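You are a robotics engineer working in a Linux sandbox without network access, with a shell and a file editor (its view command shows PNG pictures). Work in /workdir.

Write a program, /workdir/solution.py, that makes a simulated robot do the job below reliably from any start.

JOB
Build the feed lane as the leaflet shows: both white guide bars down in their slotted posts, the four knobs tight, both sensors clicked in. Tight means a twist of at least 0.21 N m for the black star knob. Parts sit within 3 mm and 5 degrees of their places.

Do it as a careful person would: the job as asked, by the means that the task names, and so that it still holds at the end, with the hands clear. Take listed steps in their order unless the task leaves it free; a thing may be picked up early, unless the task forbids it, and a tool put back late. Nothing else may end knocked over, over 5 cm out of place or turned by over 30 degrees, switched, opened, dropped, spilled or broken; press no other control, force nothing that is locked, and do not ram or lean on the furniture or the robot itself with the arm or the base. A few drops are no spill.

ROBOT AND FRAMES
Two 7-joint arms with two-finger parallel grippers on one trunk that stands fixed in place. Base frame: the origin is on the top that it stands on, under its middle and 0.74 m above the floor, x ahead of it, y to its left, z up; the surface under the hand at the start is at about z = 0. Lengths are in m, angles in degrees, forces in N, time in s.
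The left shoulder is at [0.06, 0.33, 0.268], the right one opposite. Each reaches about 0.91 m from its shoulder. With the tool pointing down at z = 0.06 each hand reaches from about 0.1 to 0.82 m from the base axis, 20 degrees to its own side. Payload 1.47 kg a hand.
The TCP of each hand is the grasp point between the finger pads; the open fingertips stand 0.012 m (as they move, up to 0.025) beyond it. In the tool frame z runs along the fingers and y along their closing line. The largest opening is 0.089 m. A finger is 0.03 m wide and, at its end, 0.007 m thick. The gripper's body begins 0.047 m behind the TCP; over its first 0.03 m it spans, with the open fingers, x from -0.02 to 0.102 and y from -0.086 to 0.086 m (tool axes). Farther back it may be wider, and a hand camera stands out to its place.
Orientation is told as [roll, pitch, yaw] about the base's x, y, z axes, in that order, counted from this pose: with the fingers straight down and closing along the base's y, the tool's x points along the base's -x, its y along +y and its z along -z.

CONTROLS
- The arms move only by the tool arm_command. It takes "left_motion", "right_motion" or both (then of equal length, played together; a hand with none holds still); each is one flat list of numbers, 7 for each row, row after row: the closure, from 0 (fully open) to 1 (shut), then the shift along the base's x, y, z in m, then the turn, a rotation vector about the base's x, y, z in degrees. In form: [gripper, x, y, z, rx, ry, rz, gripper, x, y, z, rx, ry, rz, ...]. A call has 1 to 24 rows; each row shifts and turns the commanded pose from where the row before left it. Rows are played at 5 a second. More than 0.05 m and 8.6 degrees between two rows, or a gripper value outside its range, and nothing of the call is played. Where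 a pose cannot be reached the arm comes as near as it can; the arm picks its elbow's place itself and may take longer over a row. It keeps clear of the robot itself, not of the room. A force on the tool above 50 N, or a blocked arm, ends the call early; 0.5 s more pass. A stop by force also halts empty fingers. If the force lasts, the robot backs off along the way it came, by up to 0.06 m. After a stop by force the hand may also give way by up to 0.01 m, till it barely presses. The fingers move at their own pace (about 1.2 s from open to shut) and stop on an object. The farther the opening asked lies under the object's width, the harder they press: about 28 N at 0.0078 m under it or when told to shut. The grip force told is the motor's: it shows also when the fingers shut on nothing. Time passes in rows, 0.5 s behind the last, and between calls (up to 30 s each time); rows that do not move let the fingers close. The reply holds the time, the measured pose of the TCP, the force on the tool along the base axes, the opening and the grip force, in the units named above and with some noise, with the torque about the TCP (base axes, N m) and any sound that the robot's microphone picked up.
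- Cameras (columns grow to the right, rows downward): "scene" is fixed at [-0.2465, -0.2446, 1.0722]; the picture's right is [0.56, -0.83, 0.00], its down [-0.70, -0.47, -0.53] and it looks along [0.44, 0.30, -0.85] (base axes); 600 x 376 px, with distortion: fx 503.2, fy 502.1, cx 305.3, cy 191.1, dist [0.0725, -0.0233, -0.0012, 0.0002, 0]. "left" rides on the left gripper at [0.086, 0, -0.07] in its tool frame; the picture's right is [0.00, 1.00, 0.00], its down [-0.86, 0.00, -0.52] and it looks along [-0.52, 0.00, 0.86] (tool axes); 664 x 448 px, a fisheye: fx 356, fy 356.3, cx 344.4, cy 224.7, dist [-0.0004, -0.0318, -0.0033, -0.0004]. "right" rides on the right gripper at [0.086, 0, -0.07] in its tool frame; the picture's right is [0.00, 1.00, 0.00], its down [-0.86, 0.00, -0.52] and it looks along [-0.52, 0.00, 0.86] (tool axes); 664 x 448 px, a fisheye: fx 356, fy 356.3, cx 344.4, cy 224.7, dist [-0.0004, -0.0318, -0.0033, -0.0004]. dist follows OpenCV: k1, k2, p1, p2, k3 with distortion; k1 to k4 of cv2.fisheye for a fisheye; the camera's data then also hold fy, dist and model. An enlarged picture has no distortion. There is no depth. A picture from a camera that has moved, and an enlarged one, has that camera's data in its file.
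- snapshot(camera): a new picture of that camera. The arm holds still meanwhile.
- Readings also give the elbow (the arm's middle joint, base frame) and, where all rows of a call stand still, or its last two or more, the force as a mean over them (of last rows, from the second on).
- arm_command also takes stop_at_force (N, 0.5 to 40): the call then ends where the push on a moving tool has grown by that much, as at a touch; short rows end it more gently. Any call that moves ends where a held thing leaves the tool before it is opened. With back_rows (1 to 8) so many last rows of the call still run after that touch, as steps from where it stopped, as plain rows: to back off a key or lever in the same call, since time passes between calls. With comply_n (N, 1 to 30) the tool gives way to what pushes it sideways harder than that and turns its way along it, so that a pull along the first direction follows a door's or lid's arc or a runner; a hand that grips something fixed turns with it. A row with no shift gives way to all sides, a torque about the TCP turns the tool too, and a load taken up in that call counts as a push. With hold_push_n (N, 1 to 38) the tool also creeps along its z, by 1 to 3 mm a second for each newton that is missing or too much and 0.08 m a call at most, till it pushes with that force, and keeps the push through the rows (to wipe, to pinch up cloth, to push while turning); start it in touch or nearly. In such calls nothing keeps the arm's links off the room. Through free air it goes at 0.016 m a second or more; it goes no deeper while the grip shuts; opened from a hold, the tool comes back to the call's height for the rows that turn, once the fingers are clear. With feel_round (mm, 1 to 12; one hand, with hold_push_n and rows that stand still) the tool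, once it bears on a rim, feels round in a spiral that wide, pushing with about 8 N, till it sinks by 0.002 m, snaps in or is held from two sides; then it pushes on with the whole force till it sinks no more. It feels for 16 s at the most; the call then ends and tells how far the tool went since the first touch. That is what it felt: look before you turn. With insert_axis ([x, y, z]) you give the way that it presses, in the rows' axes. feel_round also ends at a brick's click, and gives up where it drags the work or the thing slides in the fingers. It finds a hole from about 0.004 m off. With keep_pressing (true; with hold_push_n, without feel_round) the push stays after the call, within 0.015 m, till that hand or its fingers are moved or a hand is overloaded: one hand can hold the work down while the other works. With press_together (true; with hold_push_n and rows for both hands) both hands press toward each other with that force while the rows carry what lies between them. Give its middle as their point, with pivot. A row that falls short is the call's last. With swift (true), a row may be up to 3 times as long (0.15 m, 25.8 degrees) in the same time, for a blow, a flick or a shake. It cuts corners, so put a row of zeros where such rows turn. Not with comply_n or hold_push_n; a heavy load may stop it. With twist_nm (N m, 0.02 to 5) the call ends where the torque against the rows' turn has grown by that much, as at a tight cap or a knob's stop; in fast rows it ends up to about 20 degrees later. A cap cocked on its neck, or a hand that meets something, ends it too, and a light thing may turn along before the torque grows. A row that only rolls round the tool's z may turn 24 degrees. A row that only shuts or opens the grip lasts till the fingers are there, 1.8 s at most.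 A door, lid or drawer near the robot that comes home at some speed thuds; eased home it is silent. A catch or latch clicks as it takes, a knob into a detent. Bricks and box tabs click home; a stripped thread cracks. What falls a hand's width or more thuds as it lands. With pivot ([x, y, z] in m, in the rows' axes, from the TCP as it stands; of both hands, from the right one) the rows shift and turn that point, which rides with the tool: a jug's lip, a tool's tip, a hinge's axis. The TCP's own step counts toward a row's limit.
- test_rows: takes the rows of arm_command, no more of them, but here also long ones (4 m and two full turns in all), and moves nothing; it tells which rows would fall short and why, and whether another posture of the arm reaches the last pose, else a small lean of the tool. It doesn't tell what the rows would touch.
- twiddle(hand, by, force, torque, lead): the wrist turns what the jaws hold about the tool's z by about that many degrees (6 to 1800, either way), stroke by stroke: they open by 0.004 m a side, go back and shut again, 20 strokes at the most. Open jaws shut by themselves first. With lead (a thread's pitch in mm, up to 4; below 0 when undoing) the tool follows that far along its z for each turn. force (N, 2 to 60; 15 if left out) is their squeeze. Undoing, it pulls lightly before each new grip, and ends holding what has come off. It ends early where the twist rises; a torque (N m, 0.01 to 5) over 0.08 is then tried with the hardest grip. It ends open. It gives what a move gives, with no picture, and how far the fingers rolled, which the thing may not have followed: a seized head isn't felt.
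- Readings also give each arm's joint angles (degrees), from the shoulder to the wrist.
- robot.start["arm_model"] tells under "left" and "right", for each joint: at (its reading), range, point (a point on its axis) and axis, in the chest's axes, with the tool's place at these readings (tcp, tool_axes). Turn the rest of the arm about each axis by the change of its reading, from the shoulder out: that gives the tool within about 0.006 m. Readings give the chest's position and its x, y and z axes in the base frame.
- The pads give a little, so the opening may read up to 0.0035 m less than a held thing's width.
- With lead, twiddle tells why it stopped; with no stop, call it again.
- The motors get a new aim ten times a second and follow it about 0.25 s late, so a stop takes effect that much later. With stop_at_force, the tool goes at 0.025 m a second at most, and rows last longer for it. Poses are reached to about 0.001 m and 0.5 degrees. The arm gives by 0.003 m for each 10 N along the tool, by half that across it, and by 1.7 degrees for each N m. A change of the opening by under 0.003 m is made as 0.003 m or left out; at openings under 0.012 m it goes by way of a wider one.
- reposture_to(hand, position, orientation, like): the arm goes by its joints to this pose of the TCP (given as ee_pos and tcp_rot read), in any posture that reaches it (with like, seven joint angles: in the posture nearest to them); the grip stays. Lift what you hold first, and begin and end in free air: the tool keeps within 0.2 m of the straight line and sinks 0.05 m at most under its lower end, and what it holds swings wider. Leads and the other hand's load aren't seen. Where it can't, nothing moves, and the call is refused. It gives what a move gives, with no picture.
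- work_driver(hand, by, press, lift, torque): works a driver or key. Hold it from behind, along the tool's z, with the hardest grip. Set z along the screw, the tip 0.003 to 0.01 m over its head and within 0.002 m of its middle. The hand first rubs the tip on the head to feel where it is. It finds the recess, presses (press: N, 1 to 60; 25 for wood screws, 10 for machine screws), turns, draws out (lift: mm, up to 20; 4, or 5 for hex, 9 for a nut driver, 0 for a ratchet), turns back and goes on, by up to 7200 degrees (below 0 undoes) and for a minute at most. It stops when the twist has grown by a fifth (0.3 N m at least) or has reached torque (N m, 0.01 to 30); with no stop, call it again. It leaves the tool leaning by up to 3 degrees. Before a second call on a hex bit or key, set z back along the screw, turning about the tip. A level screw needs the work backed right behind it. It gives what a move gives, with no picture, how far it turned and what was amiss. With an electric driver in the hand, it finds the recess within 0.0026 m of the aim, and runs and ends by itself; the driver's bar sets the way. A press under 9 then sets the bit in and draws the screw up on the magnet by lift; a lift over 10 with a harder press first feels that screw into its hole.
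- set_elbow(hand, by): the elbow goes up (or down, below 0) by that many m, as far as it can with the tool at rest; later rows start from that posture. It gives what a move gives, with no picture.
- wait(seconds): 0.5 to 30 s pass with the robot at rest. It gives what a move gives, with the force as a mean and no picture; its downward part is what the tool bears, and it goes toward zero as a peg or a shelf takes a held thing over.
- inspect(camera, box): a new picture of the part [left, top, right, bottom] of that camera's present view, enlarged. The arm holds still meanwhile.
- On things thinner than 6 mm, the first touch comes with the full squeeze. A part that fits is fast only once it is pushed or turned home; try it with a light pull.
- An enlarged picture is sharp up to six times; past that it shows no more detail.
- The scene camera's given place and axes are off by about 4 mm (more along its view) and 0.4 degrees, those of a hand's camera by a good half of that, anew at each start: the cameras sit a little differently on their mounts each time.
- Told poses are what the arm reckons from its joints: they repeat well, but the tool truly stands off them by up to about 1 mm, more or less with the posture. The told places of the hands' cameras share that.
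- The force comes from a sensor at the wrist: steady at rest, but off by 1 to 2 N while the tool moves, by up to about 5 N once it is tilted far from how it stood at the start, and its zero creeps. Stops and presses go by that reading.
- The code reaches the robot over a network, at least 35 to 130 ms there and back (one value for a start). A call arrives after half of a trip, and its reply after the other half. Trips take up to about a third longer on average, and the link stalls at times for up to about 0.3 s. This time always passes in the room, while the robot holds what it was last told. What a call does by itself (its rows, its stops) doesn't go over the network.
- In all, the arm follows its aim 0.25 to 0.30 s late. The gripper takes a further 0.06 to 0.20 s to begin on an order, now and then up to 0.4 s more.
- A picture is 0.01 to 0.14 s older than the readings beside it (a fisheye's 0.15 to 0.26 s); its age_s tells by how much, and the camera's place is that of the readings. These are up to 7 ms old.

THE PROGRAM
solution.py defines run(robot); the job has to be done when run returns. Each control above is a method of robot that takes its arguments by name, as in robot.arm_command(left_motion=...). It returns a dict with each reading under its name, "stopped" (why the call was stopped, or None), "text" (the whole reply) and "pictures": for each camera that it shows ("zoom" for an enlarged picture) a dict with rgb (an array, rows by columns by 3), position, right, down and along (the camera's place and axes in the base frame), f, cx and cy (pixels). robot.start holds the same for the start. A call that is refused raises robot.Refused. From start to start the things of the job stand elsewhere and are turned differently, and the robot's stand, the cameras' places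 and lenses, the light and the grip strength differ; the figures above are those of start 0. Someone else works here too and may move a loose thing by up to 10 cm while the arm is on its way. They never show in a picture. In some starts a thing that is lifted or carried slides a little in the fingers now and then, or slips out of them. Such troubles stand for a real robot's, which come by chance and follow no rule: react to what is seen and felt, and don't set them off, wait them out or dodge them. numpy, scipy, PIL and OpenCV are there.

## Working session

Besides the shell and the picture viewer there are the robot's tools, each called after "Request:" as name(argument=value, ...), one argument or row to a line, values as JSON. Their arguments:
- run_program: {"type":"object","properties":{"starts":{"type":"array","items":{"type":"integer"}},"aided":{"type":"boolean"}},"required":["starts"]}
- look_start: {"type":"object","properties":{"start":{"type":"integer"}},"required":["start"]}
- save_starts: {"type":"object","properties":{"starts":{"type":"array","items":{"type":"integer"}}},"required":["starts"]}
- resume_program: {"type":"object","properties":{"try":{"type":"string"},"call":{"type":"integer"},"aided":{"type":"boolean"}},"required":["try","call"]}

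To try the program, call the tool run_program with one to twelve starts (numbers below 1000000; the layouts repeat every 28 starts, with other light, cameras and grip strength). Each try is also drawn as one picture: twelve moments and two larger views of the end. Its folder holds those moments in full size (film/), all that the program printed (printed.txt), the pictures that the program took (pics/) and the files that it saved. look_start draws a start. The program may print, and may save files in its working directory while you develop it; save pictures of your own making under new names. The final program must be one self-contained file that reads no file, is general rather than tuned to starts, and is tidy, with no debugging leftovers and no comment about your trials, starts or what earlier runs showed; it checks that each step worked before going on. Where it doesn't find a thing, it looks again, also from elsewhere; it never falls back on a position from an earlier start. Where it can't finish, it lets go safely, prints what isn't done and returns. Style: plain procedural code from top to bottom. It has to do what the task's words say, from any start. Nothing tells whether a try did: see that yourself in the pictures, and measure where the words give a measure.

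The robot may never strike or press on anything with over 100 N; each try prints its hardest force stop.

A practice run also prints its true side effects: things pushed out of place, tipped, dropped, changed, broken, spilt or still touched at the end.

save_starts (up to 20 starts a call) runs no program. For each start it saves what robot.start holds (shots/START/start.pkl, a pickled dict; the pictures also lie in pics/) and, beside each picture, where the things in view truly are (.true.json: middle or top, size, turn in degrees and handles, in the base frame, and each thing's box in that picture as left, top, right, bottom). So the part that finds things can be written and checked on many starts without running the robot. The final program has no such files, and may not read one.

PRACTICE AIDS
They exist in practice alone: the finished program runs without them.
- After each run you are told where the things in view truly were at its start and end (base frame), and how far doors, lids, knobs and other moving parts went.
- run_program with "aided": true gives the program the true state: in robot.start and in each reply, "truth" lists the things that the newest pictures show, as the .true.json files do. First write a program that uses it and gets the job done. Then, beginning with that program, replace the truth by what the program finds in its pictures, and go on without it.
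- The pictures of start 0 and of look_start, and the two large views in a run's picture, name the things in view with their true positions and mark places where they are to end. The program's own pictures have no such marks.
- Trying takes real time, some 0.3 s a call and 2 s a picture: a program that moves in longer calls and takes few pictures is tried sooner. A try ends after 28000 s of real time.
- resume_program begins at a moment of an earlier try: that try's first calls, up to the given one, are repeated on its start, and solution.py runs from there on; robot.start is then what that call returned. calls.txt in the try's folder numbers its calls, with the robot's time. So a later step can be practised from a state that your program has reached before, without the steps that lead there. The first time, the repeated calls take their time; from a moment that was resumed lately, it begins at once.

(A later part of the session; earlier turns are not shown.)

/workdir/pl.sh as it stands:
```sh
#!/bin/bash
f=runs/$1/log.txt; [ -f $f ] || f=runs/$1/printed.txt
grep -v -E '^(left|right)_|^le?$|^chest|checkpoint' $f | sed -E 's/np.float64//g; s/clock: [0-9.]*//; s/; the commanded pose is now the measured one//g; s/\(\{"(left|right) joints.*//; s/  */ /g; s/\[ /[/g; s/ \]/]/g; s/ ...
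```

Request:
run_program(
  starts=[69,51,53,63,45,56,37,29,31,36,38,39],
)

```text
start 69: the program ran to its end; ended at 2522 s after 903 calls; force stops 1, the hardest at 50 N; side effects: none; picture: runs/028_start69/film.png
truly, at the start (base frame, m): green slide strip middle [0.395, -0.112, 0.008], turned -96.0 degrees; white guide bar middle [0.314, 0.081, 0.05], turned -4.0 degrees; blue bridge middle [0.077, 0.129, 0.006], turned 128.0 degrees; green slide strip middle [0.457, -0.159, 0.008], turned 87.0 degrees; white guide bar middle [0.28, -0.395, 0.05], turned 3.0 degrees; blue bridge middle [0.438, -0.555, 0.006], turned 7.0 degrees; slotted post middle [0.276, 0.276, 0.052], turned 118.0 degrees; slotted post middle [0.172, -0.015, 0.052], turned 12.0 degrees; slotted post middle [0.246, -0.481, 0.052], turned 53.0 degrees; slotted post middle [0.169, -0.149, 0.052], turned -104.0 degrees; red stop block middle [0.537, 0.151, 0.028], turned 119.0 degrees; orange sensor middle [0.17, -0.319, 0.013], turned 136.0 degrees; orange sensor middle [0.369, -0.554, 0.013], turned 82.0 degrees; black star knob middle [0.479, 0.23, 0.012], turned 33.0 degrees; black star knob middle [0.218, 0.197, 0.012], turned 107.0 degrees; black star knob middle [0.349, -0.452, 0.012], turned 44.0 degrees
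truly, at the end (base frame, m): green slide strip middle [0.305, -0.15, 0.019], turned -90.0 degrees; white guide bar middle [0.234, -0.151, 0.066], turned -90.0 degrees; blue bridge middle [0.285, 0.016, 0.122], turned 90.0 degrees; green slide strip middle [0.264, -0.15, 0.019], turned 90.0 degrees; white guide bar middle [0.337, -0.151, 0.066], turned 90.0 degrees; blue bridge middle [0.284, -0.316, 0.122], turned 90.0 degrees; slotted post middle [0.337, 0.009, 0.063], turned 90.0 degrees; slotted post middle [0.233, 0.009, 0.063], turned 91.0 degrees; slotted post middle [0.233, -0.309, 0.063], turned -90.0 degrees; slotted post middle [0.337, -0.31, 0.063], turned -90.0 degrees; red stop block middle [0.286, -0.315, 0.039], turned 90.0 degrees; orange sensor middle [0.148, -0.293, 0.013], turned 125.0 degrees; orange sensor middle [0.284, -0.316, 0.131], turned -90.0 degrees; black star knob middle [0.337, 0.016, 0.14], turned 9.0 degrees; black star knob middle [0.233, 0.016, 0.14], turned 77.0 degrees; black star knob middle [0.337, -0.316, 0.14], turned 23.0 degrees
17 said; 903 calls; 196:Trouble: stopped in row 2 (left hand): the force on the tool passe | 205:Trouble: the sensor is not where it was seen. | 450:Trouble: the fingers met something on the way to the sensor. | 859:Trouble: no sensor can be reached. | 877:Trouble: no sensor can be reached. | 879:Trouble: no sensor can ['903:Not fitted: 1 of 2 sensors.']

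start 51: the program ran to its end; ended at 2027 s after 910 calls; force stops 0; side effects: none; picture: runs/028_start51/film.png
truly, at the start (base frame, m): green slide strip middle [0.379, 0.177, 0.008], turned -91.0 degrees; white guide bar middle [0.315, 0.414, 0.05], turned -1.0 degrees; blue bridge middle [0.42, 0.507, 0.006], turned -69.0 degrees; green slide strip middle [0.443, 0.148, 0.008], turned -80.0 degrees; white guide bar middle [0.328, -0.1, 0.05], turned 0.0 degrees; blue bridge middle [0.608, -0.225, 0.006], turned -8.0 degrees; slotted post middle [0.172, 0.484, 0.052], turned -3.0 degrees; slotted post middle [0.303, 0.564, 0.052], turned 52.0 degrees; slotted post middle [0.11, 0.132, 0.052], turned -6.0 degrees; slotted post middle [0.394, -0.214, 0.052], turned -94.0 degrees; red stop block middle [0.432, 0.333, 0.028], turned 139.0 degrees; orange sensor middle [0.105, -0.189, 0.013], turned 72.0 degrees; orange sensor middle [0.477, -0.184, 0.013], turned -7.0 degrees; black star knob middle [0.085, 0.19, 0.012], turned 109.0 degrees; black star knob middle [0.413, 0.66, 0.012], turned 16.0 degrees; black star knob middle [0.485, -0.328, 0.012], turned -44.0 degrees
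truly, at the end (base frame, m): green slide strip middle [0.305, 0.15, 0.019], turned -90.0 degrees; white guide bar middle [0.336, 0.15, 0.066], turned -90.0 degrees; blue bridge middle [0.286, 0.316, 0.122], turned -90.0 degrees; green slide strip middle [0.265, 0.15, 0.019], turned -90.0 degrees; white guide bar middle [0.233, 0.152, 0.066], turned 90.0 degrees; blue bridge middle [0.285, -0.015, 0.122], turned -90.0 degrees; slotted post middle [0.233, 0.31, 0.063], turned 90.0 degrees; slotted post middle [0.337, 0.309, 0.063], turned 89.0 degrees; slotted post middle [0.337, -0.009, 0.063], turned -90.0 degrees; slotted post middle [0.233, -0.009, 0.063], turned -90.0 degrees; red stop block middle [0.285, -0.015, 0.039], turned 90.0 degrees; orange sensor middle [0.285, -0.015, 0.131], turned -90.0 degrees; orange sensor middle [0.286, 0.316, 0.131], turned -83.0 degrees; black star knob middle [0.233, 0.316, 0.14], turned 89.0 degrees; black star knob middle [0.337, 0.316, 0.14], turned -3.0 degrees; black star knob middle [0.233, -0.016, 0.14], turned -39.0 degrees
3 said; 910 calls; 217:Trouble: the strip is not where it was seen. | 565:Trouble: stopped (right hand): the held thing left the tool; the c ['910:The feed lane is built.']

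start 53: the program ran to its end; ended at 1817 s after 840 calls; force stops 0; side effects: none; picture: runs/028_start53/film.png
truly, at the start (base frame, m): green slide strip middle [0.353, -0.199, 0.008], turned -83.0 degrees; white guide bar middle [0.217, 0.059, 0.05], turned 9.0 degrees; blue bridge middle [0.417, 0.18, 0.006], turned 53.0 degrees; green slide strip middle [0.417, -0.221, 0.008], turned -97.0 degrees; white guide bar middle [0.327, -0.455, 0.05], turned -4.0 degrees; blue bridge middle [0.461, -0.652, 0.006], turned 163.0 degrees; slotted post middle [0.024, 0.104, 0.052], turned -45.0 degrees; slotted post middle [0.111, 0.148, 0.052], turned 87.0 degrees; slotted post middle [0.116, -0.241, 0.052], turned -85.0 degrees; slotted post middle [0.075, -0.484, 0.052], turned -180.0 degrees; red stop block middle [0.128, -0.107, 0.028], turned 147.0 degrees; orange sensor middle [0.204, -0.545, 0.013], turned 88.0 degrees; orange sensor middle [0.313, -0.528, 0.013], turned -75.0 degrees; black star knob middle [0.254, 0.161, 0.012], turned 99.0 degrees; black star knob middle [0.333, -0.009, 0.012], turned -69.0 degrees; black star knob middle [0.252, -0.558, 0.012], turned -93.0 degrees
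truly, at the end (base frame, m): green slide strip middle [0.256, -0.2, 0.019], turned 90.0 degrees; white guide bar middle [0.288, -0.199, 0.066], turned 90.0 degrees; blue bridge middle [0.235, -0.034, 0.122], turned 91.0 degrees; green slide strip middle [0.216, -0.201, 0.019], turned -90.0 degrees; white guide bar middle [0.183, -0.199, 0.066], turned 90.0 degrees; blue bridge middle [0.236, -0.366, 0.122], turned 90.0 degrees; slotted post middle [0.183, -0.041, 0.063], turned 90.0 degrees; slotted post middle [0.287, -0.041, 0.063], turned 90.0 degrees; slotted post middle [0.287, -0.359, 0.063], turned -91.0 degrees; slotted post middle [0.183, -0.359, 0.063], turned -91.0 degrees; red stop block middle [0.235, -0.364, 0.039], turned -90.0 degrees; orange sensor middle [0.236, -0.366, 0.131], turned -101.0 degrees; orange sensor middle [0.235, -0.034, 0.131], turned 98.0 degrees; black star knob middle [0.287, -0.034, 0.14], turned 100.0 degrees; black star knob middle [0.183, -0.034, 0.14], turned -95.0 degrees; black star knob middle [0.287, -0.366, 0.14], turned -119.0 degrees
1 said; 840 calls;  ['840:The feed lane is built.']

start 63: the program ran to its end; ended at 2071 s after 970 calls; force stops 0; side effects: none; picture: runs/028_start63/film.png
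truly, at the start (base frame, m): green slide strip middle [0.394, -0.225, 0.008], turned -91.0 degrees; white guide bar middle [0.329, -0.026, 0.05], turned -8.0 degrees; blue bridge middle [0.438, 0.109, 0.006], turned -99.0 degrees; green slide strip middle [0.469, -0.256, 0.008], turned -89.0 degrees; white guide bar middle [0.366, -0.537, 0.05], turned -1.0 degrees; blue bridge middle [0.421, -0.642, 0.006], turned 91.0 degrees; slotted post middle [0.143, 0.089, 0.052], turned -34.0 degrees; slotted post middle [0.247, 0.235, 0.052], turned -4.0 degrees; slotted post middle [0.271, -0.647, 0.052], turned -96.0 degrees; slotted post middle [0.566, -0.625, 0.052], turned 173.0 degrees; red stop block middle [0.269, 0.053, 0.028], turned -18.0 degrees; orange sensor middle [0.041, -0.443, 0.013], turned 113.0 degrees; orange sensor middle [0.188, -0.405, 0.013], turned -147.0 degrees; black star knob middle [0.233, 0.166, 0.012], turned 36.0 degrees; black star knob middle [0.487, 0.188, 0.012], turned 61.0 degrees; black star knob middle [0.437, -0.723, 0.012], turned -104.0 degrees
truly, at the end (base frame, m): green slide strip middle [0.266, -0.25, 0.019], turned -90.0 degrees; white guide bar middle [0.337, -0.249, 0.066], turned -90.0 degrees; blue bridge middle [0.285, -0.084, 0.122], turned -90.0 degrees; green slide strip middle [0.305, -0.25, 0.019], turned -90.0 degrees; white guide bar middle [0.233, -0.248, 0.066], turned -90.0 degrees; blue bridge middle [0.286, -0.416, 0.122], turned 90.0 degrees; slotted post middle [0.233, -0.09, 0.063], turned 90.0 degrees; slotted post middle [0.337, -0.091, 0.063], turned 90.0 degrees; slotted post middle [0.233, -0.409, 0.063], turned -91.0 degrees; slotted post middle [0.337, -0.409, 0.063], turned -90.0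 degrees; red stop block middle [0.286, -0.415, 0.039], turned -90.0 degrees; orange sensor middle [0.286, -0.416, 0.131], turned -99.0 degrees; orange sensor middle [0.285, -0.084, 0.131], turned -146.0 degrees; black star knob middle [0.233, -0.084, 0.14], turned 9.0 degrees; black star knob middle [0.337, -0.084, 0.14], turned -146.0 degrees; black star knob middle [0.233, -0.416, 0.14], turned -113.0 degrees
6 said; 970 calls; 117:Trouble: the strip is not where it was seen. | 426:Trouble: there is no room round the bar. | 552:Trouble: stopped in row 6 (right hand): the held thing left the to | 760:Trouble: stopped in row 8 (left hand): the held thing left the too | 850:Trouble: the sensor is not where it was seen. ['970:The feed lane is built.']

start 45: the program ran to its end; ended at 1817 s after 782 calls; force stops 0; side effects: none; picture: runs/028_start45/film.png
truly, at the start (base frame, m): green slide strip middle [0.4, 0.055, 0.008], turned -89.0 degrees; white guide bar middle [0.349, 0.312, 0.05], turned 3.0 degrees; blue bridge middle [0.504, 0.483, 0.006], turned 163.0 degrees; green slide strip middle [0.47, 0.091, 0.008], turned -84.0 degrees; white guide bar middle [0.351, -0.211, 0.05], turned -1.0 degrees; blue bridge middle [0.588, -0.26, 0.006], turned -87.0 degrees; slotted post middle [0.23, 0.376, 0.052], turned 163.0 degrees; slotted post middle [0.3, 0.445, 0.052], turned 110.0 degrees; slotted post middle [0.336, -0.498, 0.052], turned -56.0 degrees; slotted post middle [0.05, -0.185, 0.052], turned 45.0 degrees; red stop block middle [0.396, 0.242, 0.028], turned 120.0 degrees; orange sensor middle [0.388, -0.099, 0.013], turned -100.0 degrees; orange sensor middle [0.398, -0.166, 0.013], turned 14.0 degrees; black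 star knob middle [0.156, 0.179, 0.012], turned 77.0 degrees; black star knob middle [0.358, 0.418, 0.012], turned -118.0 degrees; black star knob middle [0.271, -0.276, 0.012], turned 80.0 degrees
truly, at the end (base frame, m): green slide strip middle [0.265, 0.051, 0.019], turned -90.0 degrees; white guide bar middle [0.337, 0.05, 0.066], turned 90.0 degrees; blue bridge middle [0.286, 0.216, 0.122], turned 90.0 degrees; green slide strip middle [0.306, 0.051, 0.019], turned -90.0 degrees; white guide bar middle [0.234, 0.05, 0.066], turned -90.0 degrees; blue bridge middle [0.285, -0.116, 0.122], turned -90.0 degrees; slotted post middle [0.233, 0.209, 0.063], turned 91.0 degrees; slotted post middle [0.337, 0.209, 0.063], turned 91.0 degrees; slotted post middle [0.233, -0.109, 0.063], turned -90.0 degrees; slotted post middle [0.337, -0.109, 0.063], turned -90.0 degrees; red stop block middle [0.284, -0.115, 0.039], turned 90.0 degrees; orange sensor middle [0.286, 0.216, 0.131], turned 89.0 degrees; orange sensor middle [0.285, -0.116, 0.131], turned 82.0 degrees; black star knob middle [0.233, 0.216, 0.14], turned 39.0 degrees; black star knob middle [0.337, 0.216, 0.14], turned -148.0 degrees; black star knob middle [0.233, -0.116, 0.14], turned 52.0 degrees
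3 said; 782 calls; 250:Trouble: the arm did not take the planned posture. | 701:Trouble: stopped in row 11 (left hand): the held thing left the to ['782:The feed lane is built.']

start 56: the program ran to its end; ended at 2056 s after 905 calls; force stops 1, the hardest at 50 N; side effects: none; picture: runs/028_start56/film.png
truly, at the start (base frame, m): green slide strip middle [0.367, 0.18, 0.008], turned -90.0 degrees; white guide bar middle [0.233, 0.433, 0.05], turned 2.0 degrees; blue bridge middle [0.428, 0.612, 0.006], turned 104.0 degrees; green slide strip middle [0.417, 0.207, 0.008], turned -85.0 degrees; white guide bar middle [0.269, -0.054, 0.05], turned -8.0 degrees; blue bridge middle [0.494, -0.204, 0.006], turned 174.0 degrees; slotted post middle [0.112, 0.492, 0.052], turned -124.0 degrees; slotted post middle [0.395, 0.532, 0.052], turned -27.0 degrees; slotted post middle [0.264, -0.287, 0.052], turned -108.0 degrees; slotted post middle [0.123, 0.104, 0.052], turned -118.0 degrees; red stop block middle [0.293, 0.515, 0.028], turned 156.0 degrees; orange sensor middle [0.098, -0.124, 0.013], turned -19.0 degrees; orange sensor middle [0.37, -0.177, 0.013], turned -68.0 degrees; black star knob middle [0.015, 0.475, 0.012], turned 2.0 degrees; black star knob middle [0.216, 0.593, 0.012], turned -120.0 degrees; black star knob middle [0.093, 0.027, 0.012], turned 155.0 degrees
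truly, at the end (base frame, m): green slide strip middle [0.255, 0.2, 0.019], turned -90.0 degrees; white guide bar middle [0.182, 0.201, 0.066], turned -90.0 degrees; blue bridge middle [0.235, 0.366, 0.122], turned 90.0 degrees; green slide strip middle [0.215, 0.2, 0.019], turned -90.0 degrees; white guide bar middle [0.287, 0.201, 0.066], turned -90.0 degrees; blue bridge middle [0.235, 0.035, 0.122], turned 90.0 degrees; slotted post middle [0.287, 0.359, 0.063], turned 91.0 degrees; slotted post middle [0.183, 0.359, 0.063], turned 90.0 degrees; slotted post middle [0.287, 0.041, 0.063], turned -90.0 degrees; slotted post middle [0.183, 0.042, 0.063], turned -90.0 degrees; red stop block middle [0.235, 0.035, 0.039], turned 90.0 degrees; orange sensor middle [0.235, 0.366, 0.131], turned 104.0 degrees; orange sensor middle [0.235, 0.035, 0.131], turned 13.0 degrees; black star knob middle [0.287, 0.366, 0.14], turned 157.0 degrees; black star knob middle [0.183, 0.366, 0.14], turned -142.0 degrees; black star knob middle [0.183, 0.034, 0.14], turned -140.0 degrees
4 said; 905 calls; 192:Trouble: the block does not sit right. | 283:Trouble: stopped in row 7 (right hand): the force on the tool pass | 638:Trouble: the fingers did not close on the knob as expected. ['905:The feed lane is built.']

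start 37: the program ran to its end; ended at 1989 s after 850 calls; force stops 0; side effects: none; picture: runs/028_start37/film.png
truly, at the start (base frame, m): green slide strip middle [0.408, 0.03, 0.008], turned -84.0 degrees; white guide bar middle [0.375, 0.293, 0.05], turned 0.0 degrees; blue bridge middle [0.107, 0.462, 0.006], turned -110.0 degrees; green slide strip middle [0.463, 0.052, 0.008], turned -88.0 degrees; white guide bar middle [0.437, -0.218, 0.05], turned -1.0 degrees; blue bridge middle [0.283, -0.422, 0.006], turned -152.0 degrees; slotted post middle [0.516, 0.537, 0.052], turned 2.0 degrees; slotted post middle [0.283, 0.511, 0.052], turned 2.0 degrees; slotted post middle [0.391, -0.306, 0.052], turned -32.0 degrees; slotted post middle [0.516, -0.36, 0.052], turned -41.0 degrees; red stop block middle [0.161, 0.283, 0.028], turned 160.0 degrees; orange sensor middle [0.05, -0.232, 0.013], turned 166.0 degrees; orange sensor middle [0.281, -0.3, 0.013], turned -130.0 degrees; black star knob middle [0.441, 0.43, 0.012], turned -150.0 degrees; black star knob middle [0.252, 0.35, 0.012], turned 164.0 degrees; black star knob middle [0.052, -0.158, 0.012], turned 123.0 degrees
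truly, at the end (base frame, m): green slide strip middle [0.265, 0.049, 0.019], turned -90.0 degrees; white guide bar middle [0.336, 0.048, 0.066], turned -90.0 degrees; blue bridge middle [0.284, 0.217, 0.122], turned -90.0 degrees; green slide strip middle [0.305, 0.051, 0.019], turned -90.0 degrees; white guide bar middle [0.234, 0.048, 0.066], turned -90.0 degrees; blue bridge middle [0.285, -0.116, 0.122], turned -90.0 degrees; slotted post middle [0.337, 0.209, 0.063], turned 89.0 degrees; slotted post middle [0.233, 0.209, 0.063], turned 90.0 degrees; slotted post middle [0.337, -0.11, 0.063], turned -90.0 degrees; slotted post middle [0.233, -0.11, 0.063], turned -90.0 degrees; red stop block middle [0.285, -0.115, 0.039], turned 90.0 degrees; orange sensor middle [0.285, -0.116, 0.131], turned -1.0 degrees; orange sensor middle [0.284, 0.217, 0.131], turned -168.0 degrees; black star knob middle [0.337, 0.216, 0.14], turned 178.0 degrees; black star knob middle [0.233, 0.216, 0.14], turned 118.0 degrees; black star knob middle [0.337, -0.116, 0.14], turned 96.0 degrees
4 said; 850 calls; 213:Trouble: stopped in row 9 (right hand): the held thing left the to | 235:Trouble: stopped in row 5 (right hand): the held thing left the to | 554:Trouble: stopped (left hand): the held thing left the tool; the co ['850:The feed lane is built.']

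start 29: the program ran to its end; ended at 2103 s after 957 calls; force stops 0; side effects: none; picture: runs/028_start29/film.png
truly, at the start (base frame, m): green slide strip middle [0.4, -0.147, 0.008], turned -96.0 degrees; white guide bar middle [0.369, 0.126, 0.05], turned 8.0 degrees; blue bridge middle [0.387, 0.205, 0.006], turned 83.0 degrees; green slide strip middle [0.478, -0.057, 0.008], turned -97.0 degrees; white guide bar middle [0.426, -0.392, 0.05], turned 0.0 degrees; blue bridge middle [0.513, -0.476, 0.006], turned 121.0 degrees; slotted post middle [0.124, 0.228, 0.052], turned -6.0 degrees; slotted post middle [0.486, 0.338, 0.052], turned 127.0 degrees; slotted post middle [0.029, -0.448, 0.052], turned -156.0 degrees; slotted post middle [0.296, -0.507, 0.052], turned -23.0 degrees; red stop block middle [0.436, 0.276, 0.028], turned -83.0 degrees; orange sensor middle [0.276, -0.591, 0.013], turned 108.0 degrees; orange sensor middle [0.47, -0.308, 0.032], turned 87.0 degrees; black star knob middle [0.096, -0.032, 0.012], turned -161.0 degrees; black star knob middle [0.194, 0.207, 0.012], turned -68.0 degrees; black star knob middle [0.175, -0.461, 0.012], turned 167.0 degrees
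truly, at the end (base frame, m): green slide strip middle [0.265, -0.15, 0.019], turned -90.0 degrees; white guide bar middle [0.338, -0.148, 0.066], turned 90.0 degrees; blue bridge middle [0.286, 0.016, 0.122], turned 90.0 degrees; green slide strip middle [0.305, -0.15, 0.019], turned -90.0 degrees; white guide bar middle [0.234, -0.149, 0.066], turned -90.0 degrees; blue bridge middle [0.286, -0.316, 0.122], turned 90.0 degrees; slotted post middle [0.233, 0.009, 0.063], turned 92.0 degrees; slotted post middle [0.337, 0.01, 0.063], turned 91.0 degrees; slotted post middle [0.337, -0.308, 0.063], turned -90.0 degrees; slotted post middle [0.233, -0.309, 0.063], turned -90.0 degrees; red stop block middle [0.285, -0.314, 0.039], turned 90.0 degrees; orange sensor middle [0.286, 0.016, 0.131], turned -169.0 degrees; orange sensor middle [0.286, -0.316, 0.131], turned 87.0 degrees; black star knob middle [0.233, 0.016, 0.14], turned -100.0 degrees; black star knob middle [0.337, 0.016, 0.14], turned -95.0 degrees; black star knob middle [0.337, -0.316, 0.14], turned 147.0 degrees
3 said; 957 calls; 272:Trouble: the block does not go in. | 774:Trouble: the knob does not sit right. ['957:The feed lane is built.']

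start 31: the program ran to its end; ended at 1801 s after 828 calls; force stops 0; side effects: none; picture: runs/028_start31/film.png
truly, at the start (base frame, m): green slide strip middle [0.348, 0.19, 0.008], turned -97.0 degrees; white guide bar middle [0.227, 0.42, 0.05], turned -2.0 degrees; blue bridge middle [0.464, 0.499, 0.006], turned -110.0 degrees; green slide strip middle [0.409, 0.279, 0.008], turned -86.0 degrees; white guide bar middle [0.396, -0.052, 0.05], turned 1.0 degrees; blue bridge middle [0.42, -0.119, 0.006], turned -78.0 degrees; slotted post middle [0.077, 0.161, 0.052], turned -78.0 degrees; slotted post middle [0.279, 0.502, 0.052], turned -123.0 degrees; slotted post middle [0.206, -0.142, 0.052], turned 55.0 degrees; slotted post middle [0.078, -0.115, 0.052], turned 96.0 degrees; red stop block middle [0.131, 0.551, 0.028], turned 153.0 degrees; orange sensor middle [0.417, 0.068, 0.013], turned -12.0 degrees; orange sensor middle [0.332, -0.285, 0.013], turned 136.0 degrees; black star knob middle [0.261, 0.563, 0.012], turned 93.0 degrees; black star knob middle [0.212, 0.704, 0.012], turned -167.0 degrees; black star knob middle [0.204, -0.227, 0.012], turned -121.0 degrees
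truly, at the end (base frame, m): green slide strip middle [0.255, 0.199, 0.019], turned 90.0 degrees; white guide bar middle [0.183, 0.198, 0.066], turned -90.0 degrees; blue bridge middle [0.236, 0.366, 0.122], turned 90.0 degrees; green slide strip middle [0.215, 0.2, 0.019], turned -90.0 degrees; white guide bar middle [0.287, 0.198, 0.066], turned 90.0 degrees; blue bridge middle [0.234, 0.034, 0.122], turned -89.0 degrees; slotted post middle [0.287, 0.359, 0.063], turned 89.0 degrees; slotted post middle [0.183, 0.359, 0.063], turned 91.0 degrees; slotted post middle [0.287, 0.041, 0.063], turned -90.0 degrees; slotted post middle [0.183, 0.04, 0.063], turned -90.0 degrees; red stop block middle [0.235, 0.034, 0.039], turned 90.0 degrees; orange sensor middle [0.236, 0.366, 0.131], turned -79.0 degrees; orange sensor middle [0.234, 0.034, 0.131], turned -90.0 degrees; black star knob middle [0.287, 0.366, 0.14], turned 72.0 degrees; black star knob middle [0.183, 0.366, 0.14], turned 167.0 degrees; black star knob middle [0.287, 0.034, 0.14], turned -100.0 degrees
3 said; 828 calls; 306:Trouble: the bar is not where it was seen. | 447:Trouble: the fingers did not close on the knob as expected. ['828:The feed lane is built.']

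start 36: the program ran to its end; ended at 1871 s after 844 calls; force stops 0; side effects: none; picture: runs/028_start36/film.png
truly, at the start (base frame, m): green slide strip middle [0.398, -0.175, 0.008], turned -94.0 degrees; white guide bar middle [0.367, 0.048, 0.05], turned -4.0 degrees; blue bridge middle [0.365, 0.333, 0.006], turned -74.0 degrees; green slide strip middle [0.459, -0.205, 0.008], turned -85.0 degrees; white guide bar middle [0.36, -0.45, 0.05], turned 3.0 degrees; blue bridge middle [0.519, -0.527, 0.006], turned -83.0 degrees; slotted post middle [0.371, 0.171, 0.052], turned 142.0 degrees; slotted post middle [0.227, 0.137, 0.052], turned 15.0 degrees; slotted post middle [0.312, -0.623, 0.052], turned 18.0 degrees; slotted post middle [0.644, -0.527, 0.052], turned -23.0 degrees; red stop block middle [0.535, 0.244, 0.028], turned 13.0 degrees; orange sensor middle [0.293, -0.519, 0.013], turned -15.0 degrees; orange sensor middle [0.416, -0.72, 0.013], turned -3.0 degrees; black star knob middle [0.532, 0.111, 0.012], turned -149.0 degrees; black star knob middle [0.144, -0.001, 0.012], turned 27.0 degrees; black star knob middle [0.192, -0.662, 0.012], turned -139.0 degrees
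truly, at the end (base frame, m): green slide strip middle [0.305, -0.2, 0.019], turned -90.0 degrees; white guide bar middle [0.338, -0.198, 0.066], turned -90.0 degrees; blue bridge middle [0.286, -0.034, 0.122], turned -90.0 degrees; green slide strip middle [0.265, -0.199, 0.019], turned -90.0 degrees; white guide bar middle [0.234, -0.199, 0.066], turned 90.0 degrees; blue bridge middle [0.286, -0.366, 0.122], turned -90.0 degrees; slotted post middle [0.337, -0.041, 0.063], turned 90.0 degrees; slotted post middle [0.233, -0.04, 0.063], turned 90.0 degrees; slotted post middle [0.233, -0.359, 0.063], turned -92.0 degrees; red stop block middle [0.286, -0.349, 0.029], turned -90.0 degrees; orange sensor middle [0.286, -0.034, 0.131], turned 170.0 degrees; orange sensor middle [0.286, -0.366, 0.131], turned 91.0 degrees; black star knob middle [0.337, -0.034, 0.14], turned -177.0 degrees; black star knob middle [0.233, -0.034, 0.14], turned -12.0 degrees; black star knob middle [0.233, -0.366, 0.14], turned -160.0 degrees; black star knob middle [0.337, -0.366, 0.14], turned 80.0 degrees
2 said; 844 calls; 206:Trouble: the fingers did not close on the strip as expected. ['844:The feed lane is built.']

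start 38: the program ran to its end; ended at 1751 s after 732 calls; force stops 0; side effects: none; picture: runs/028_start38/film.png
truly, at the start (base frame, m): green slide strip middle [0.4, 0.12, 0.008], turned -94.0 degrees; white guide bar middle [0.342, 0.309, 0.05], turned 0.0 degrees; blue bridge middle [0.369, 0.41, 0.006], turned -67.0 degrees; green slide strip middle [0.481, 0.04, 0.008], turned -92.0 degrees; white guide bar middle [0.35, -0.226, 0.05], turned 3.0 degrees; blue bridge middle [0.512, -0.341, 0.006], turned 108.0 degrees; slotted post middle [0.378, 0.53, 0.052], turned -125.0 degrees; slotted post middle [0.234, 0.406, 0.052], turned 94.0 degrees; slotted post middle [0.162, -0.097, 0.052], turned -110.0 degrees; slotted post middle [0.324, -0.46, 0.052], turned 108.0 degrees; red stop block middle [0.608, 0.403, 0.028], turned 87.0 degrees; orange sensor middle [0.227, -0.376, 0.013], turned -128.0 degrees; orange sensor middle [0.077, -0.183, 0.013], turned 30.0 degrees; black star knob middle [0.221, 0.51, 0.012], turned 16.0 degrees; black star knob middle [0.093, 0.188, 0.012], turned 84.0 degrees; black star knob middle [0.306, -0.392, 0.012], turned -35.0 degrees
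truly, at the end (base frame, m): green slide strip middle [0.265, 0.05, 0.019], turned -90.0 degrees; white guide bar middle [0.234, 0.05, 0.066], turned 90.0 degrees; blue bridge middle [0.285, 0.216, 0.122], turned -90.0 degrees; green slide strip middle [0.305, 0.05, 0.019], turned -90.0 degrees; white guide bar middle [0.337, 0.052, 0.066], turned 90.0 degrees; blue bridge middle [0.285, -0.117, 0.122], turned 90.0 degrees; slotted post middle [0.233, 0.209, 0.063], turned 91.0 degrees; slotted post middle [0.337, 0.21, 0.063], turned 90.0 degrees; slotted post middle [0.233, -0.108, 0.063], turned -90.0 degrees; slotted post middle [0.337, -0.109, 0.063], turned -89.0 degrees; red stop block middle [0.285, -0.115, 0.039], turned 90.0 degrees; orange sensor middle [0.285, 0.216, 0.131], turned -169.0 degrees; orange sensor middle [0.285, -0.117, 0.131], turned 79.0 degrees; black star knob middle [0.233, 0.216, 0.14], turned -14.0 degrees; black star knob middle [0.337, 0.216, 0.14], turned 14.0 degrees; black star knob middle [0.337, -0.116, 0.14], turned -56.0 degrees
2 said; 732 calls; 654:Trouble: there is no room round the sensor. ['732:The feed lane is built.']

start 39: the program ran to its end; ended at 1738 s after 720 calls; force stops 0; side effects: none; picture: runs/028_start39/film.png
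truly, at the start (base frame, m): green slide strip middle [0.398, -0.132, 0.008], turned -95.0 degrees; white guide bar middle [0.259, 0.091, 0.05], turned 12.0 degrees; blue bridge middle [0.43, 0.334, 0.006], turned 4.0 degrees; green slide strip middle [0.47, -0.156, 0.008], turned -80.0 degrees; white guide bar middle [0.308, -0.392, 0.05], turned 1.0 degrees; blue bridge middle [0.431, -0.652, 0.006], turned -96.0 degrees; slotted post middle [0.065, 0.175, 0.052], turned -15.0 degrees; slotted post middle [0.331, 0.18, 0.052], turned 75.0 degrees; slotted post middle [0.101, -0.509, 0.052], turned 44.0 degrees; slotted post middle [0.186, -0.511, 0.052], turned -67.0 degrees; red stop block middle [0.543, 0.11, 0.028], turned 175.0 degrees; orange sensor middle [0.269, -0.464, 0.013], turned -28.0 degrees; orange sensor middle [0.467, -0.317, 0.032], turned 96.0 degrees; black star knob middle [0.351, 0.366, 0.012], turned -150.0 degrees; black star knob middle [0.485, 0.185, 0.012], turned -5.0 degrees; black star knob middle [0.555, -0.452, 0.012], turned 113.0 degrees
truly, at the end (base frame, m): green slide strip middle [0.305, -0.15, 0.019], turned -90.0 degrees; white guide bar middle [0.338, -0.148, 0.066], turned 90.0 degrees; blue bridge middle [0.286, 0.016, 0.122], turned 90.0 degrees; green slide strip middle [0.265, -0.15, 0.019], turned -90.0 degrees; white guide bar middle [0.233, -0.15, 0.066], turned 90.0 degrees; blue bridge middle [0.286, -0.315, 0.122], turned -90.0 degrees; slotted post middle [0.233, 0.009, 0.063], turned 90.0 degrees; slotted post middle [0.337, 0.01, 0.063], turned 90.0 degrees; slotted post middle [0.337, -0.309, 0.063], turned -89.0 degrees; slotted post middle [0.233, -0.309, 0.063], turned -89.0 degrees; red stop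 block middle [0.286, -0.315, 0.039], turned 90.0 degrees; orange sensor middle [0.286, -0.315, 0.131], turned 104.0 degrees; orange sensor middle [0.286, 0.016, 0.131], turned 99.0 degrees; black star knob middle [0.337, 0.016, 0.14], turned -174.0 degrees; black star knob middle [0.233, 0.016, 0.14], turned -27.0 degrees; black star knob middle [0.337, -0.316, 0.14], turned 94.0 degrees
1 said; 720 calls;  ['720:The feed lane is built.']
```

```bash
cd /workdir && ls && wc -l src/* && ./pl.sh 028_start36 | cut -c1-200 | head -150
```

```text
__pycache__
armfit.py
bak
build.sh
dbg.py
dev.py
devp.py
e1.py
e10.py
e11.py
e12.py
e13.py
e14.py
e15.py
e16.py
e2.py
e3.py
e4.py
e5.py
e6.py
e7.py
e8.py
e9.py
ed.py
explib.py
guardB.pkl
iktest.py
kin0.py
kv.py
layouts
lib.py
lib_old.py
mastm.py
mklay.py
mont.py
mounts.pkl
o1.txt
o2.txt
offl.py
p1.py
p2.py
p3.py
p4.py
p5.py
p6.py
p7.py
p8.py
p9.py
pics
pl.sh
plate_fit.pkl
pv.py
ra.pkl
rb.pkl
rc.pkl
rd.pkl
rs.py
runs
self16.pkl
shots
solution.py
src
start0
t1.py
t10.py
t11.py
t12.py
t13.py
t14.py
t15.py
t16.py
t17.py
t18.py
t19.py
t2.py
t20.py
t21.py
t22.py
t23.py
t24.py
t25.py
t26.py
t27.py
t28.py
t29.py
t3.py
t30.py
t31.py
t32.py
t33.py
t34.py
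t35.py
t36.py
t37.py
t38.py
t39.py
t4.py
t40.py
t41.py
t42.py
t43.py
t44.py
t45.py
t46.py
t47.py
t48.py
t49.py
t5.py
t50.py
t51.py
t52.py
t53.py
t54.py
t55.py
t56.py
t57.py
t58.py
t59.py
t6.py
t60.py
t61.py
t62.py
t63.py
t64.py
t65.py
t66.py
t67.py
t7.py
t8.py
t9.py
t_col.py
t_self.py
tri.py
truths.py
    70 src/a_geom.py
   201 src/b_arm.py
   288 src/c_move.py
   120 src/d_models.py
   163 src/e_see.py
   244 src/f_find.py
   184 src/g_parts.py
   416 src/h_plan.py
   546 src/i_work.py
  2232 total
[20 27s] mount left [-.32 2.31 -.5] [.286 -.2 .] 4
[22 33s] STRAYED left [90.8 -15.3 8.9 61.5 -33.5 88.7 -85.2] [120.15 -51.99 5.61 35.45 -59.77 120.15 -63.96] [82.6 -38.1 -60.6 39.3 23.2 109.7 -90.4] .183
[22 33s] again left [160 25 0 50 0 60 -106.6] [82.6 -38.1 -60.6 39.3 23.2 109.7 -90.4] 1.03 128.14
[45 72s] mount right [-.14 1.95 -2.84] [.284 -.199 .] 4
[48 75s] new bar [.363 .048 .049] .586 .786
[48 75s] new strip [.459 -.206 .008] .878 .551
[48 75s] new bridge [.362 .334 .006] .882 .851
[48 75s] new block [.533 .245 .027] .889 .684
[48 75s] new holder [.444 -.38 .014] .876 .709
[48 75s] new post [.369 .171 .052] .777 .547
[48 75s] new knob [.53 .112 .012] .775 .543
[58 90s] new post [.227 .138 .053] .784 .515
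[61 93s] new knob [.143 -0 .012] .761 .642
[68 104s] new strip [.395 -.174 .008] .828 .626
[72 110s] new bar [.359 -.448 .049] .916 .762
[72 110s] new bridge [.518 -.524 .006] .859 .682
[72 110s] new post [.312 -.62 .052] .826 .502
[72 110s] new sensor [.294 -.518 .013] .83 .304
[72 110s] new knob [.192 -.66 .012] .771 .64
[80 122s] new post [.644 -.526 .052] .736 .464
[80 122s] new sensor [.418 -.72 .013] 1.109 .488
[155 221s] new knob [.009 -.409 .012] .813 .449
[159 225s] sure sensor [.294 -.517 .013] [.967 -.256 -.001] 1.122 .588
[163 228s] sure sensor [.417 -.719 .013] [.998 -.059 -.001] 1.028 .578
[163 228s] plan strip right [.459 -.206 .008] 0 .057 1.304
[169 237s] locate strip [1.55 .65 -.26] [-.01 -.002 -.125] .814 [.757 .845] [.362 .129 .786]
[171 239s] locate strip [-2.01 -.84 .12] [-.109 -.003 .] .783 [.486 .852] [.102 .053 .351]
[175 245s] grip 18.0 [.014 -.252 .488] [-.3 .1 .42]
[176 245s] locate strip [.538 -.203 .058] [-.013 .004 -.136] .733 [.474 .813] [.104 .09 .451]
[183 253s] in hand [-.248 .022 -.073] [-.001 -.584 -.049] [.562 .567] [.523 .691 .317]
[183 253s] base [-.1 -1.82 .64] [-.035 -.029 -.105] .586 [.1 .108 .121]
[185 256s] sank 2.77 [-.3 -1.3 .4]
[186 257s] pressed 5 [-1 -2.36 3.2] 
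[186 257s] at [.42 -.12 1.97]
[187 266s] pressed 10 {'feel_round': 4} stopped in row 2 (right hand): it sank and bears again, or is held fro [-1.25 -1.18 7.39] {'l went since the first touch': [-.002,
[187 266s] at [-1.58 .28 -1.03]
[196 274s] base [-.67 -1.319 .039] [-.055 .033 -.098] .57 [.075 .126 .242]
[196 274s] base [-.46 -.939 .293] [.01 .054 -.06] .663 [.116 .159 .247]
[196 274s] seat strip [-.394 .288 -.13] [.009 -1.442 .036] .757 [.121 .164 .206]
[196 274s] plan strip right [.395 -.174 .008] 1 .028 .284
[200 279s] locate strip [-.094 -.675 -.215] [-.014 .002 .027] .828 [.744 .868] [.366 .129 .798]
[202 280s] locate strip [-1.54 -.47 -.47] [-.163 .015 -.005] .787 [.557 .844] [.102 .053 .356]
[206 286s] grip 8.4 [-.456 .059 .257] [-.28 -.02 .28]
[206 286s] Trouble: the fingers did not close on the strip as expected.
[213 294s] new strip [.451 -.213 .008] .838 .6
[213 294s] plan strip right [.451 -.213 .008] 1 .087 .285
[217 298s] locate strip [-.578 -.19 -.235] [-.013 .001 -.027] .82 [.769 .842] [.363 .13 .784]
[219 300s] locate strip [-1.238 -.766 .279] [-.132 .018 .006] .782 [.526 .841] [.096 .053 .352]
[223 306s] grip 18.0 [-.268 .244 -.583] [0 -.1 .66]
[224 306s] locate strip [-.25 .252 -.048] [-.026 .004 .028] .774 [.615 .829] [.099 .092 .452]
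[231 314s] in hand [.802 .003 .002] [-0 -.813 -.056] [.558 .526] [.577 .672 .298]
[231 314s] base [-.03 -1.283 .721] [-.047 .091 -.046] .622 [.098 .117 .113]
[233 318s] sank -.596 [-.4 .2 1.8]
[234 320s] pressed 5 [-1.41 .06 4.22] 
[234 320s] at [.518 .09 -.996]
[243 330s] base [-.516 -.761 .304] [-.028 .041 -.048] .551 [.072 .126 .226]
[243 330s] base [-.719 -.902 .091] [.021 .059 -.068] .732 [.135 .159 .24]
[243 330s] seat strip [.748 -.284 -.239] [-.022 -1.485 .005] .762 [.121 .163 .213]
[243 330s] plan block left [.533 .245 .027] 0 30.01 1.046
[248 336s] locate block [2.01 .27 -.19] [-0 0 1.95] .812 [.831 .816] [.221 .327 .934]
[250 338s] locate block [-.658 -.749 .737] [.008 .002 .209] .664 [.639 .729] [.103 .104 .346]
[254 344s] grip 53.9 [-.025 .737 -.019] [-.58 -.6 .33]
[255 344s] locate block [.922 -.433 .246] [.009 -.038 .032] .478 [.443 .428] [.163 .532 .652]
[265 359s] in hand [.81 -0 1.73] [.04 -7.7 -.05] [.578 .635] [.65 .999 .667]
[265 359s] base [.926 -.779 -.184] [-.058 -.004 -.099] .391 [.09 .045 .242]
[267 363s] sank 2.06 [-.5 -.3 .5]
[268 364s] pressed 5 [-.71 .76 2.28] 
[268 364s] at [.28 -.42 2.06]
[273 368s] base [.557 -.639 .161] [.008 .012 -.167] .361 [.088 .072 .399]
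[273 368s] seat block [2.29 .51 -3.71] [-.595 .813 -.217] .301 [.395 .228 .741]
[273 368s] plan post right [.312 -.62 .052] 0 15.01 1.04
[279 382s] locate post [-.19 1.64 -.61] [-.008 -.03 -.237] .737 [.763 .795] [.202 .224 .778]
[281 384s] locate post [.624 -.249 -.953] [.097 .035 .332] .557 [.48 .64] [.043 .061 .263]
[285 390s] grip 40.0 [-1 .112 .023] [-.52 -.47 .44]
[294 403s] in hand [.382 .056 -1.266] [-.306 -.501 -.352] [.657 .657] [.65 .727 .588]
[294 403s] base [.754 .889 1.027] [.059 -.032 -.025] .646 [.235 .221 .504]
[297 412s] sank 48.93 [.3 -1 -2.2]
[298 413s] pressed 5 [.14 -1.96 -1.83] 
[298 413s] at [-.17 -.28 46.23]
[299 437s] pressed 10 {'feel_round': 4} [-.13 -1.53 3.36] {'l went since the first touch': [.0005, -.0019, -.0008]}
[299 437s] at [.33 -2.48 -2.17]
[304 442s] base [.378 .448 .395] [.126 -.043 .035] .553 [.073 .056 .315]
[304 442s] seat post [.49 .26 -1.57] [.175 -.198 -.926] .573 [.096 .059 .391]
[304 442s] plan post right [.644 -.526 .052] 1 15.05 .43
[309 448s] locate post [.702 .684 -.406] [-.011 -.036 .025] .741 [.841 .728] [.235 .208 .801]
[311 450s] locate post [.789 .415 -.947] [.113 .011 .195] .652 [.664 .642] [.056 .053 .257]
[315 456s] grip 33.9 [-.352 .321 .095] [-.45 -.65 -.02]
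[323 465s] in hand [.053 .007 -.71] [-.197 .119 -.001] [.574 .575] [.595 .561 .55]
[323 465s] base [-.793 .747 .179] [.044 .022 -.063] .54 [.238 .211 .452]
[325 470s] sank 115.65 [-.2 -.1 -2.7]
[326 471s] pressed 5 [-.14 -.06 -2.72] 
[326 471s] at [.01 -.49 111.25]
[327 484s] pressed 10 {'feel_round': 4} [-.08 -.16 -2.7] 
[327 484s] at [.41 -.59 31.35]
[328 485s] pressed 5 [-.22 -.47 -2.64] 
[328 485s] at [.11 .01 27.45]
[329 492s] pressed 10 {'feel_round': 4} stopped in row 2 (right hand): it sank and bears again, or is held fro [-2.03 -.61 3.14] {'l went since the first touch': [-.0001,
[329 492s] at [.408 -1.39 -.75]
[334 496s] base [-.81 .149 -1.335] [.137 .121 -.054] .52 [.048 .084 .362]
[334 496s] seat post [.521 -.107 .024] [.339 .012 -.256] .631 [.064 .103 .4]
[334 496s] plan post right [.227 .138 .053] 3 .018 .0
[339 505s] locate post [1.65 1.47 -.39] [.101 .043 -.766] .591 [.79 .528] [.352 .162 .703]
[341 506s] locate post [-.686 .128 .165] [-.065 .012 -.089] .488 [.714 .359] [.128 .059 .244]
[345 512s] grip 33.9 [.156 .055 .106] [-.11 -.67 .26]
[353 524s] in hand [.122 .169 -.325] [.396 .185 -.103] [.407 .407] [.598 .299 .738]
[353 524s] base [-.206 -1.265 -.503] [.041 .036 .012] .633 [.171 .226 .355]
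[357 537s] sank .607 [.1 0 -2.6]
[358 538s] pressed 5 [-.67 -1.61 2.45] 
[358 538s] at [.951 .556 .607]
[363 543s] base [.235 -1.497 .486] [.066 .002 -.041] .615 [.046 .139 .284]
[363 543s] seat post [.42 1.3 -1.79] [-.468 .071 .345] .408 [.065 .196 .404]
[363 543s] plan post left [.369 .171 .052] 2 .055 .0
[368 548s] locate post [1.72 2.3 -.59] [-.132 -.015 -1.032] .569 [.798 .487] [.349 .161 .701]
[370 549s] locate post [-.642 -.336 -1.154] [-.047 -.263 -.094] .384 [.608 .266] [.132 .057 .254]
[374 555s] grip 33.9 [.423 -.449 .079] [-.83 -.5 .25]
[383 567s] in hand [-.697 -.422 -1.468] [-.582 -.17 -.199] [.403 .404] [.544 .32 .709]
[383 567s] base [1.478 -1.165 -1.401] [-.02 -.048 .049] .65 [.136 .233 .454]
[385 572s] sank 117.48 [-1 .5 -2.4]
[386 573s] pressed 5 [-1.59 1.31 1.75] 
[386 573s] at [.59 -.34 117.48]
[387 583s] pressed 10 {'feel_round': 4} [-.69 .72 -.39] {'l went since the first touch': [-.0012, .0026, -.0841]}
[387 583s] at [-.61 2.36 33.18]
[388 584s] pressed 5 [-1.79 -.2 -1.53] 
[388 584s] at [-.51 2.16 30.98]
[389 595s] pressed 10 {'feel_round': 4} stopped in row 2 (left hand): it sank and bears again, or is held from [-1.42 .53 3.33] {'l went since the first touch': [.001, .0
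[389 595s] at [.29 2.26 5.68]
[390 596s] pressed 5 [-2.04 .88 1.31] 
[390 596s] at [.39 1.86 5.68]
[391 612s] pressed 10 {'feel_round': 4} stopped in row 2 (left hand): it sank and bears again, or is held from [-1.55 -.43 4.88] {'l went since the first touch': [-.0005,
[391 612s] at [-.11 3.56 .18]
[396 616s] base [1.175 -.643 -1.359] [.017 .082 .077] .625 [.047 .125 .332]
[396 616s] seat post [.047 .489 -.146] [.184 .024 -.166] .455 [.063 .16 .411]
[396 616s] plan bar right [.359 -.448 .049] 1 .254 2.23
[400 626s] locate bar [.264 -1.266 -.592] [-.003 .111 -.033] .837 [.731 .884] [.312 .193 .606]
[402 628s] locate bar [-.011 -.109 .882] [-.008 .157 -.033] .852 [.987 .91] [.1 .171 .305]
[406 634s] grip 22.0 [.121 -.47 .963] [.09 -1.01 .77]
[415 645s] in hand [-0 .087 .333] [.004 -.237 -.001] [.803 .802] [1 .86 .859]
[417 648s] bar lever -.0 [0 -.02 .] [-.2 -.5 -6.9]
[419 655s] sank -.366 [-.4 -.4 -5.8] [-.04 0 -.02]
[424 659s] base [-.159 -.427 .198] [-.02 -.005 -.012] .476 [.127 .492 .327]
[424 659s] seat bar [.683 -.398 .31] [-.775 .542 .031] .844 [.638 .909 .593]
[424 659s] plan bar right [.363 .048 .049] 0 .018 .0
[429 667s] locate bar [-1.95 .33 -.71] [.01 .122 -.047] .801 [.692 .882] [.316 .194 .628]
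[431 670s] locate bar [.006 -.139 .917] [.003 .116 .02] .856 [.99 .905] [.1 .171 .305]
[435 676s] grip 22.0 [.545 -.178 -.115] [.24 -1.08 .62]
[442 683s] in hand [-0 .241 .276] [.014 -.264 -.122] [.808 .808] [1 .88 .885]
[444 687s] bar lever .0 [0 .02 .01] [.1 -.2 -7.1]
[446 693s] sank -.432 [-.1 0 -7.] [-.09 -.01 .]
[451 698s] base [-.783 -.417 -.058] [-.034 .032 -.051] .448 [.121 .601 .41]
[451 698s] seat bar [.59 -.45 2.01] [-.441 .451 .08] .836 [.634 .907 .586]
```

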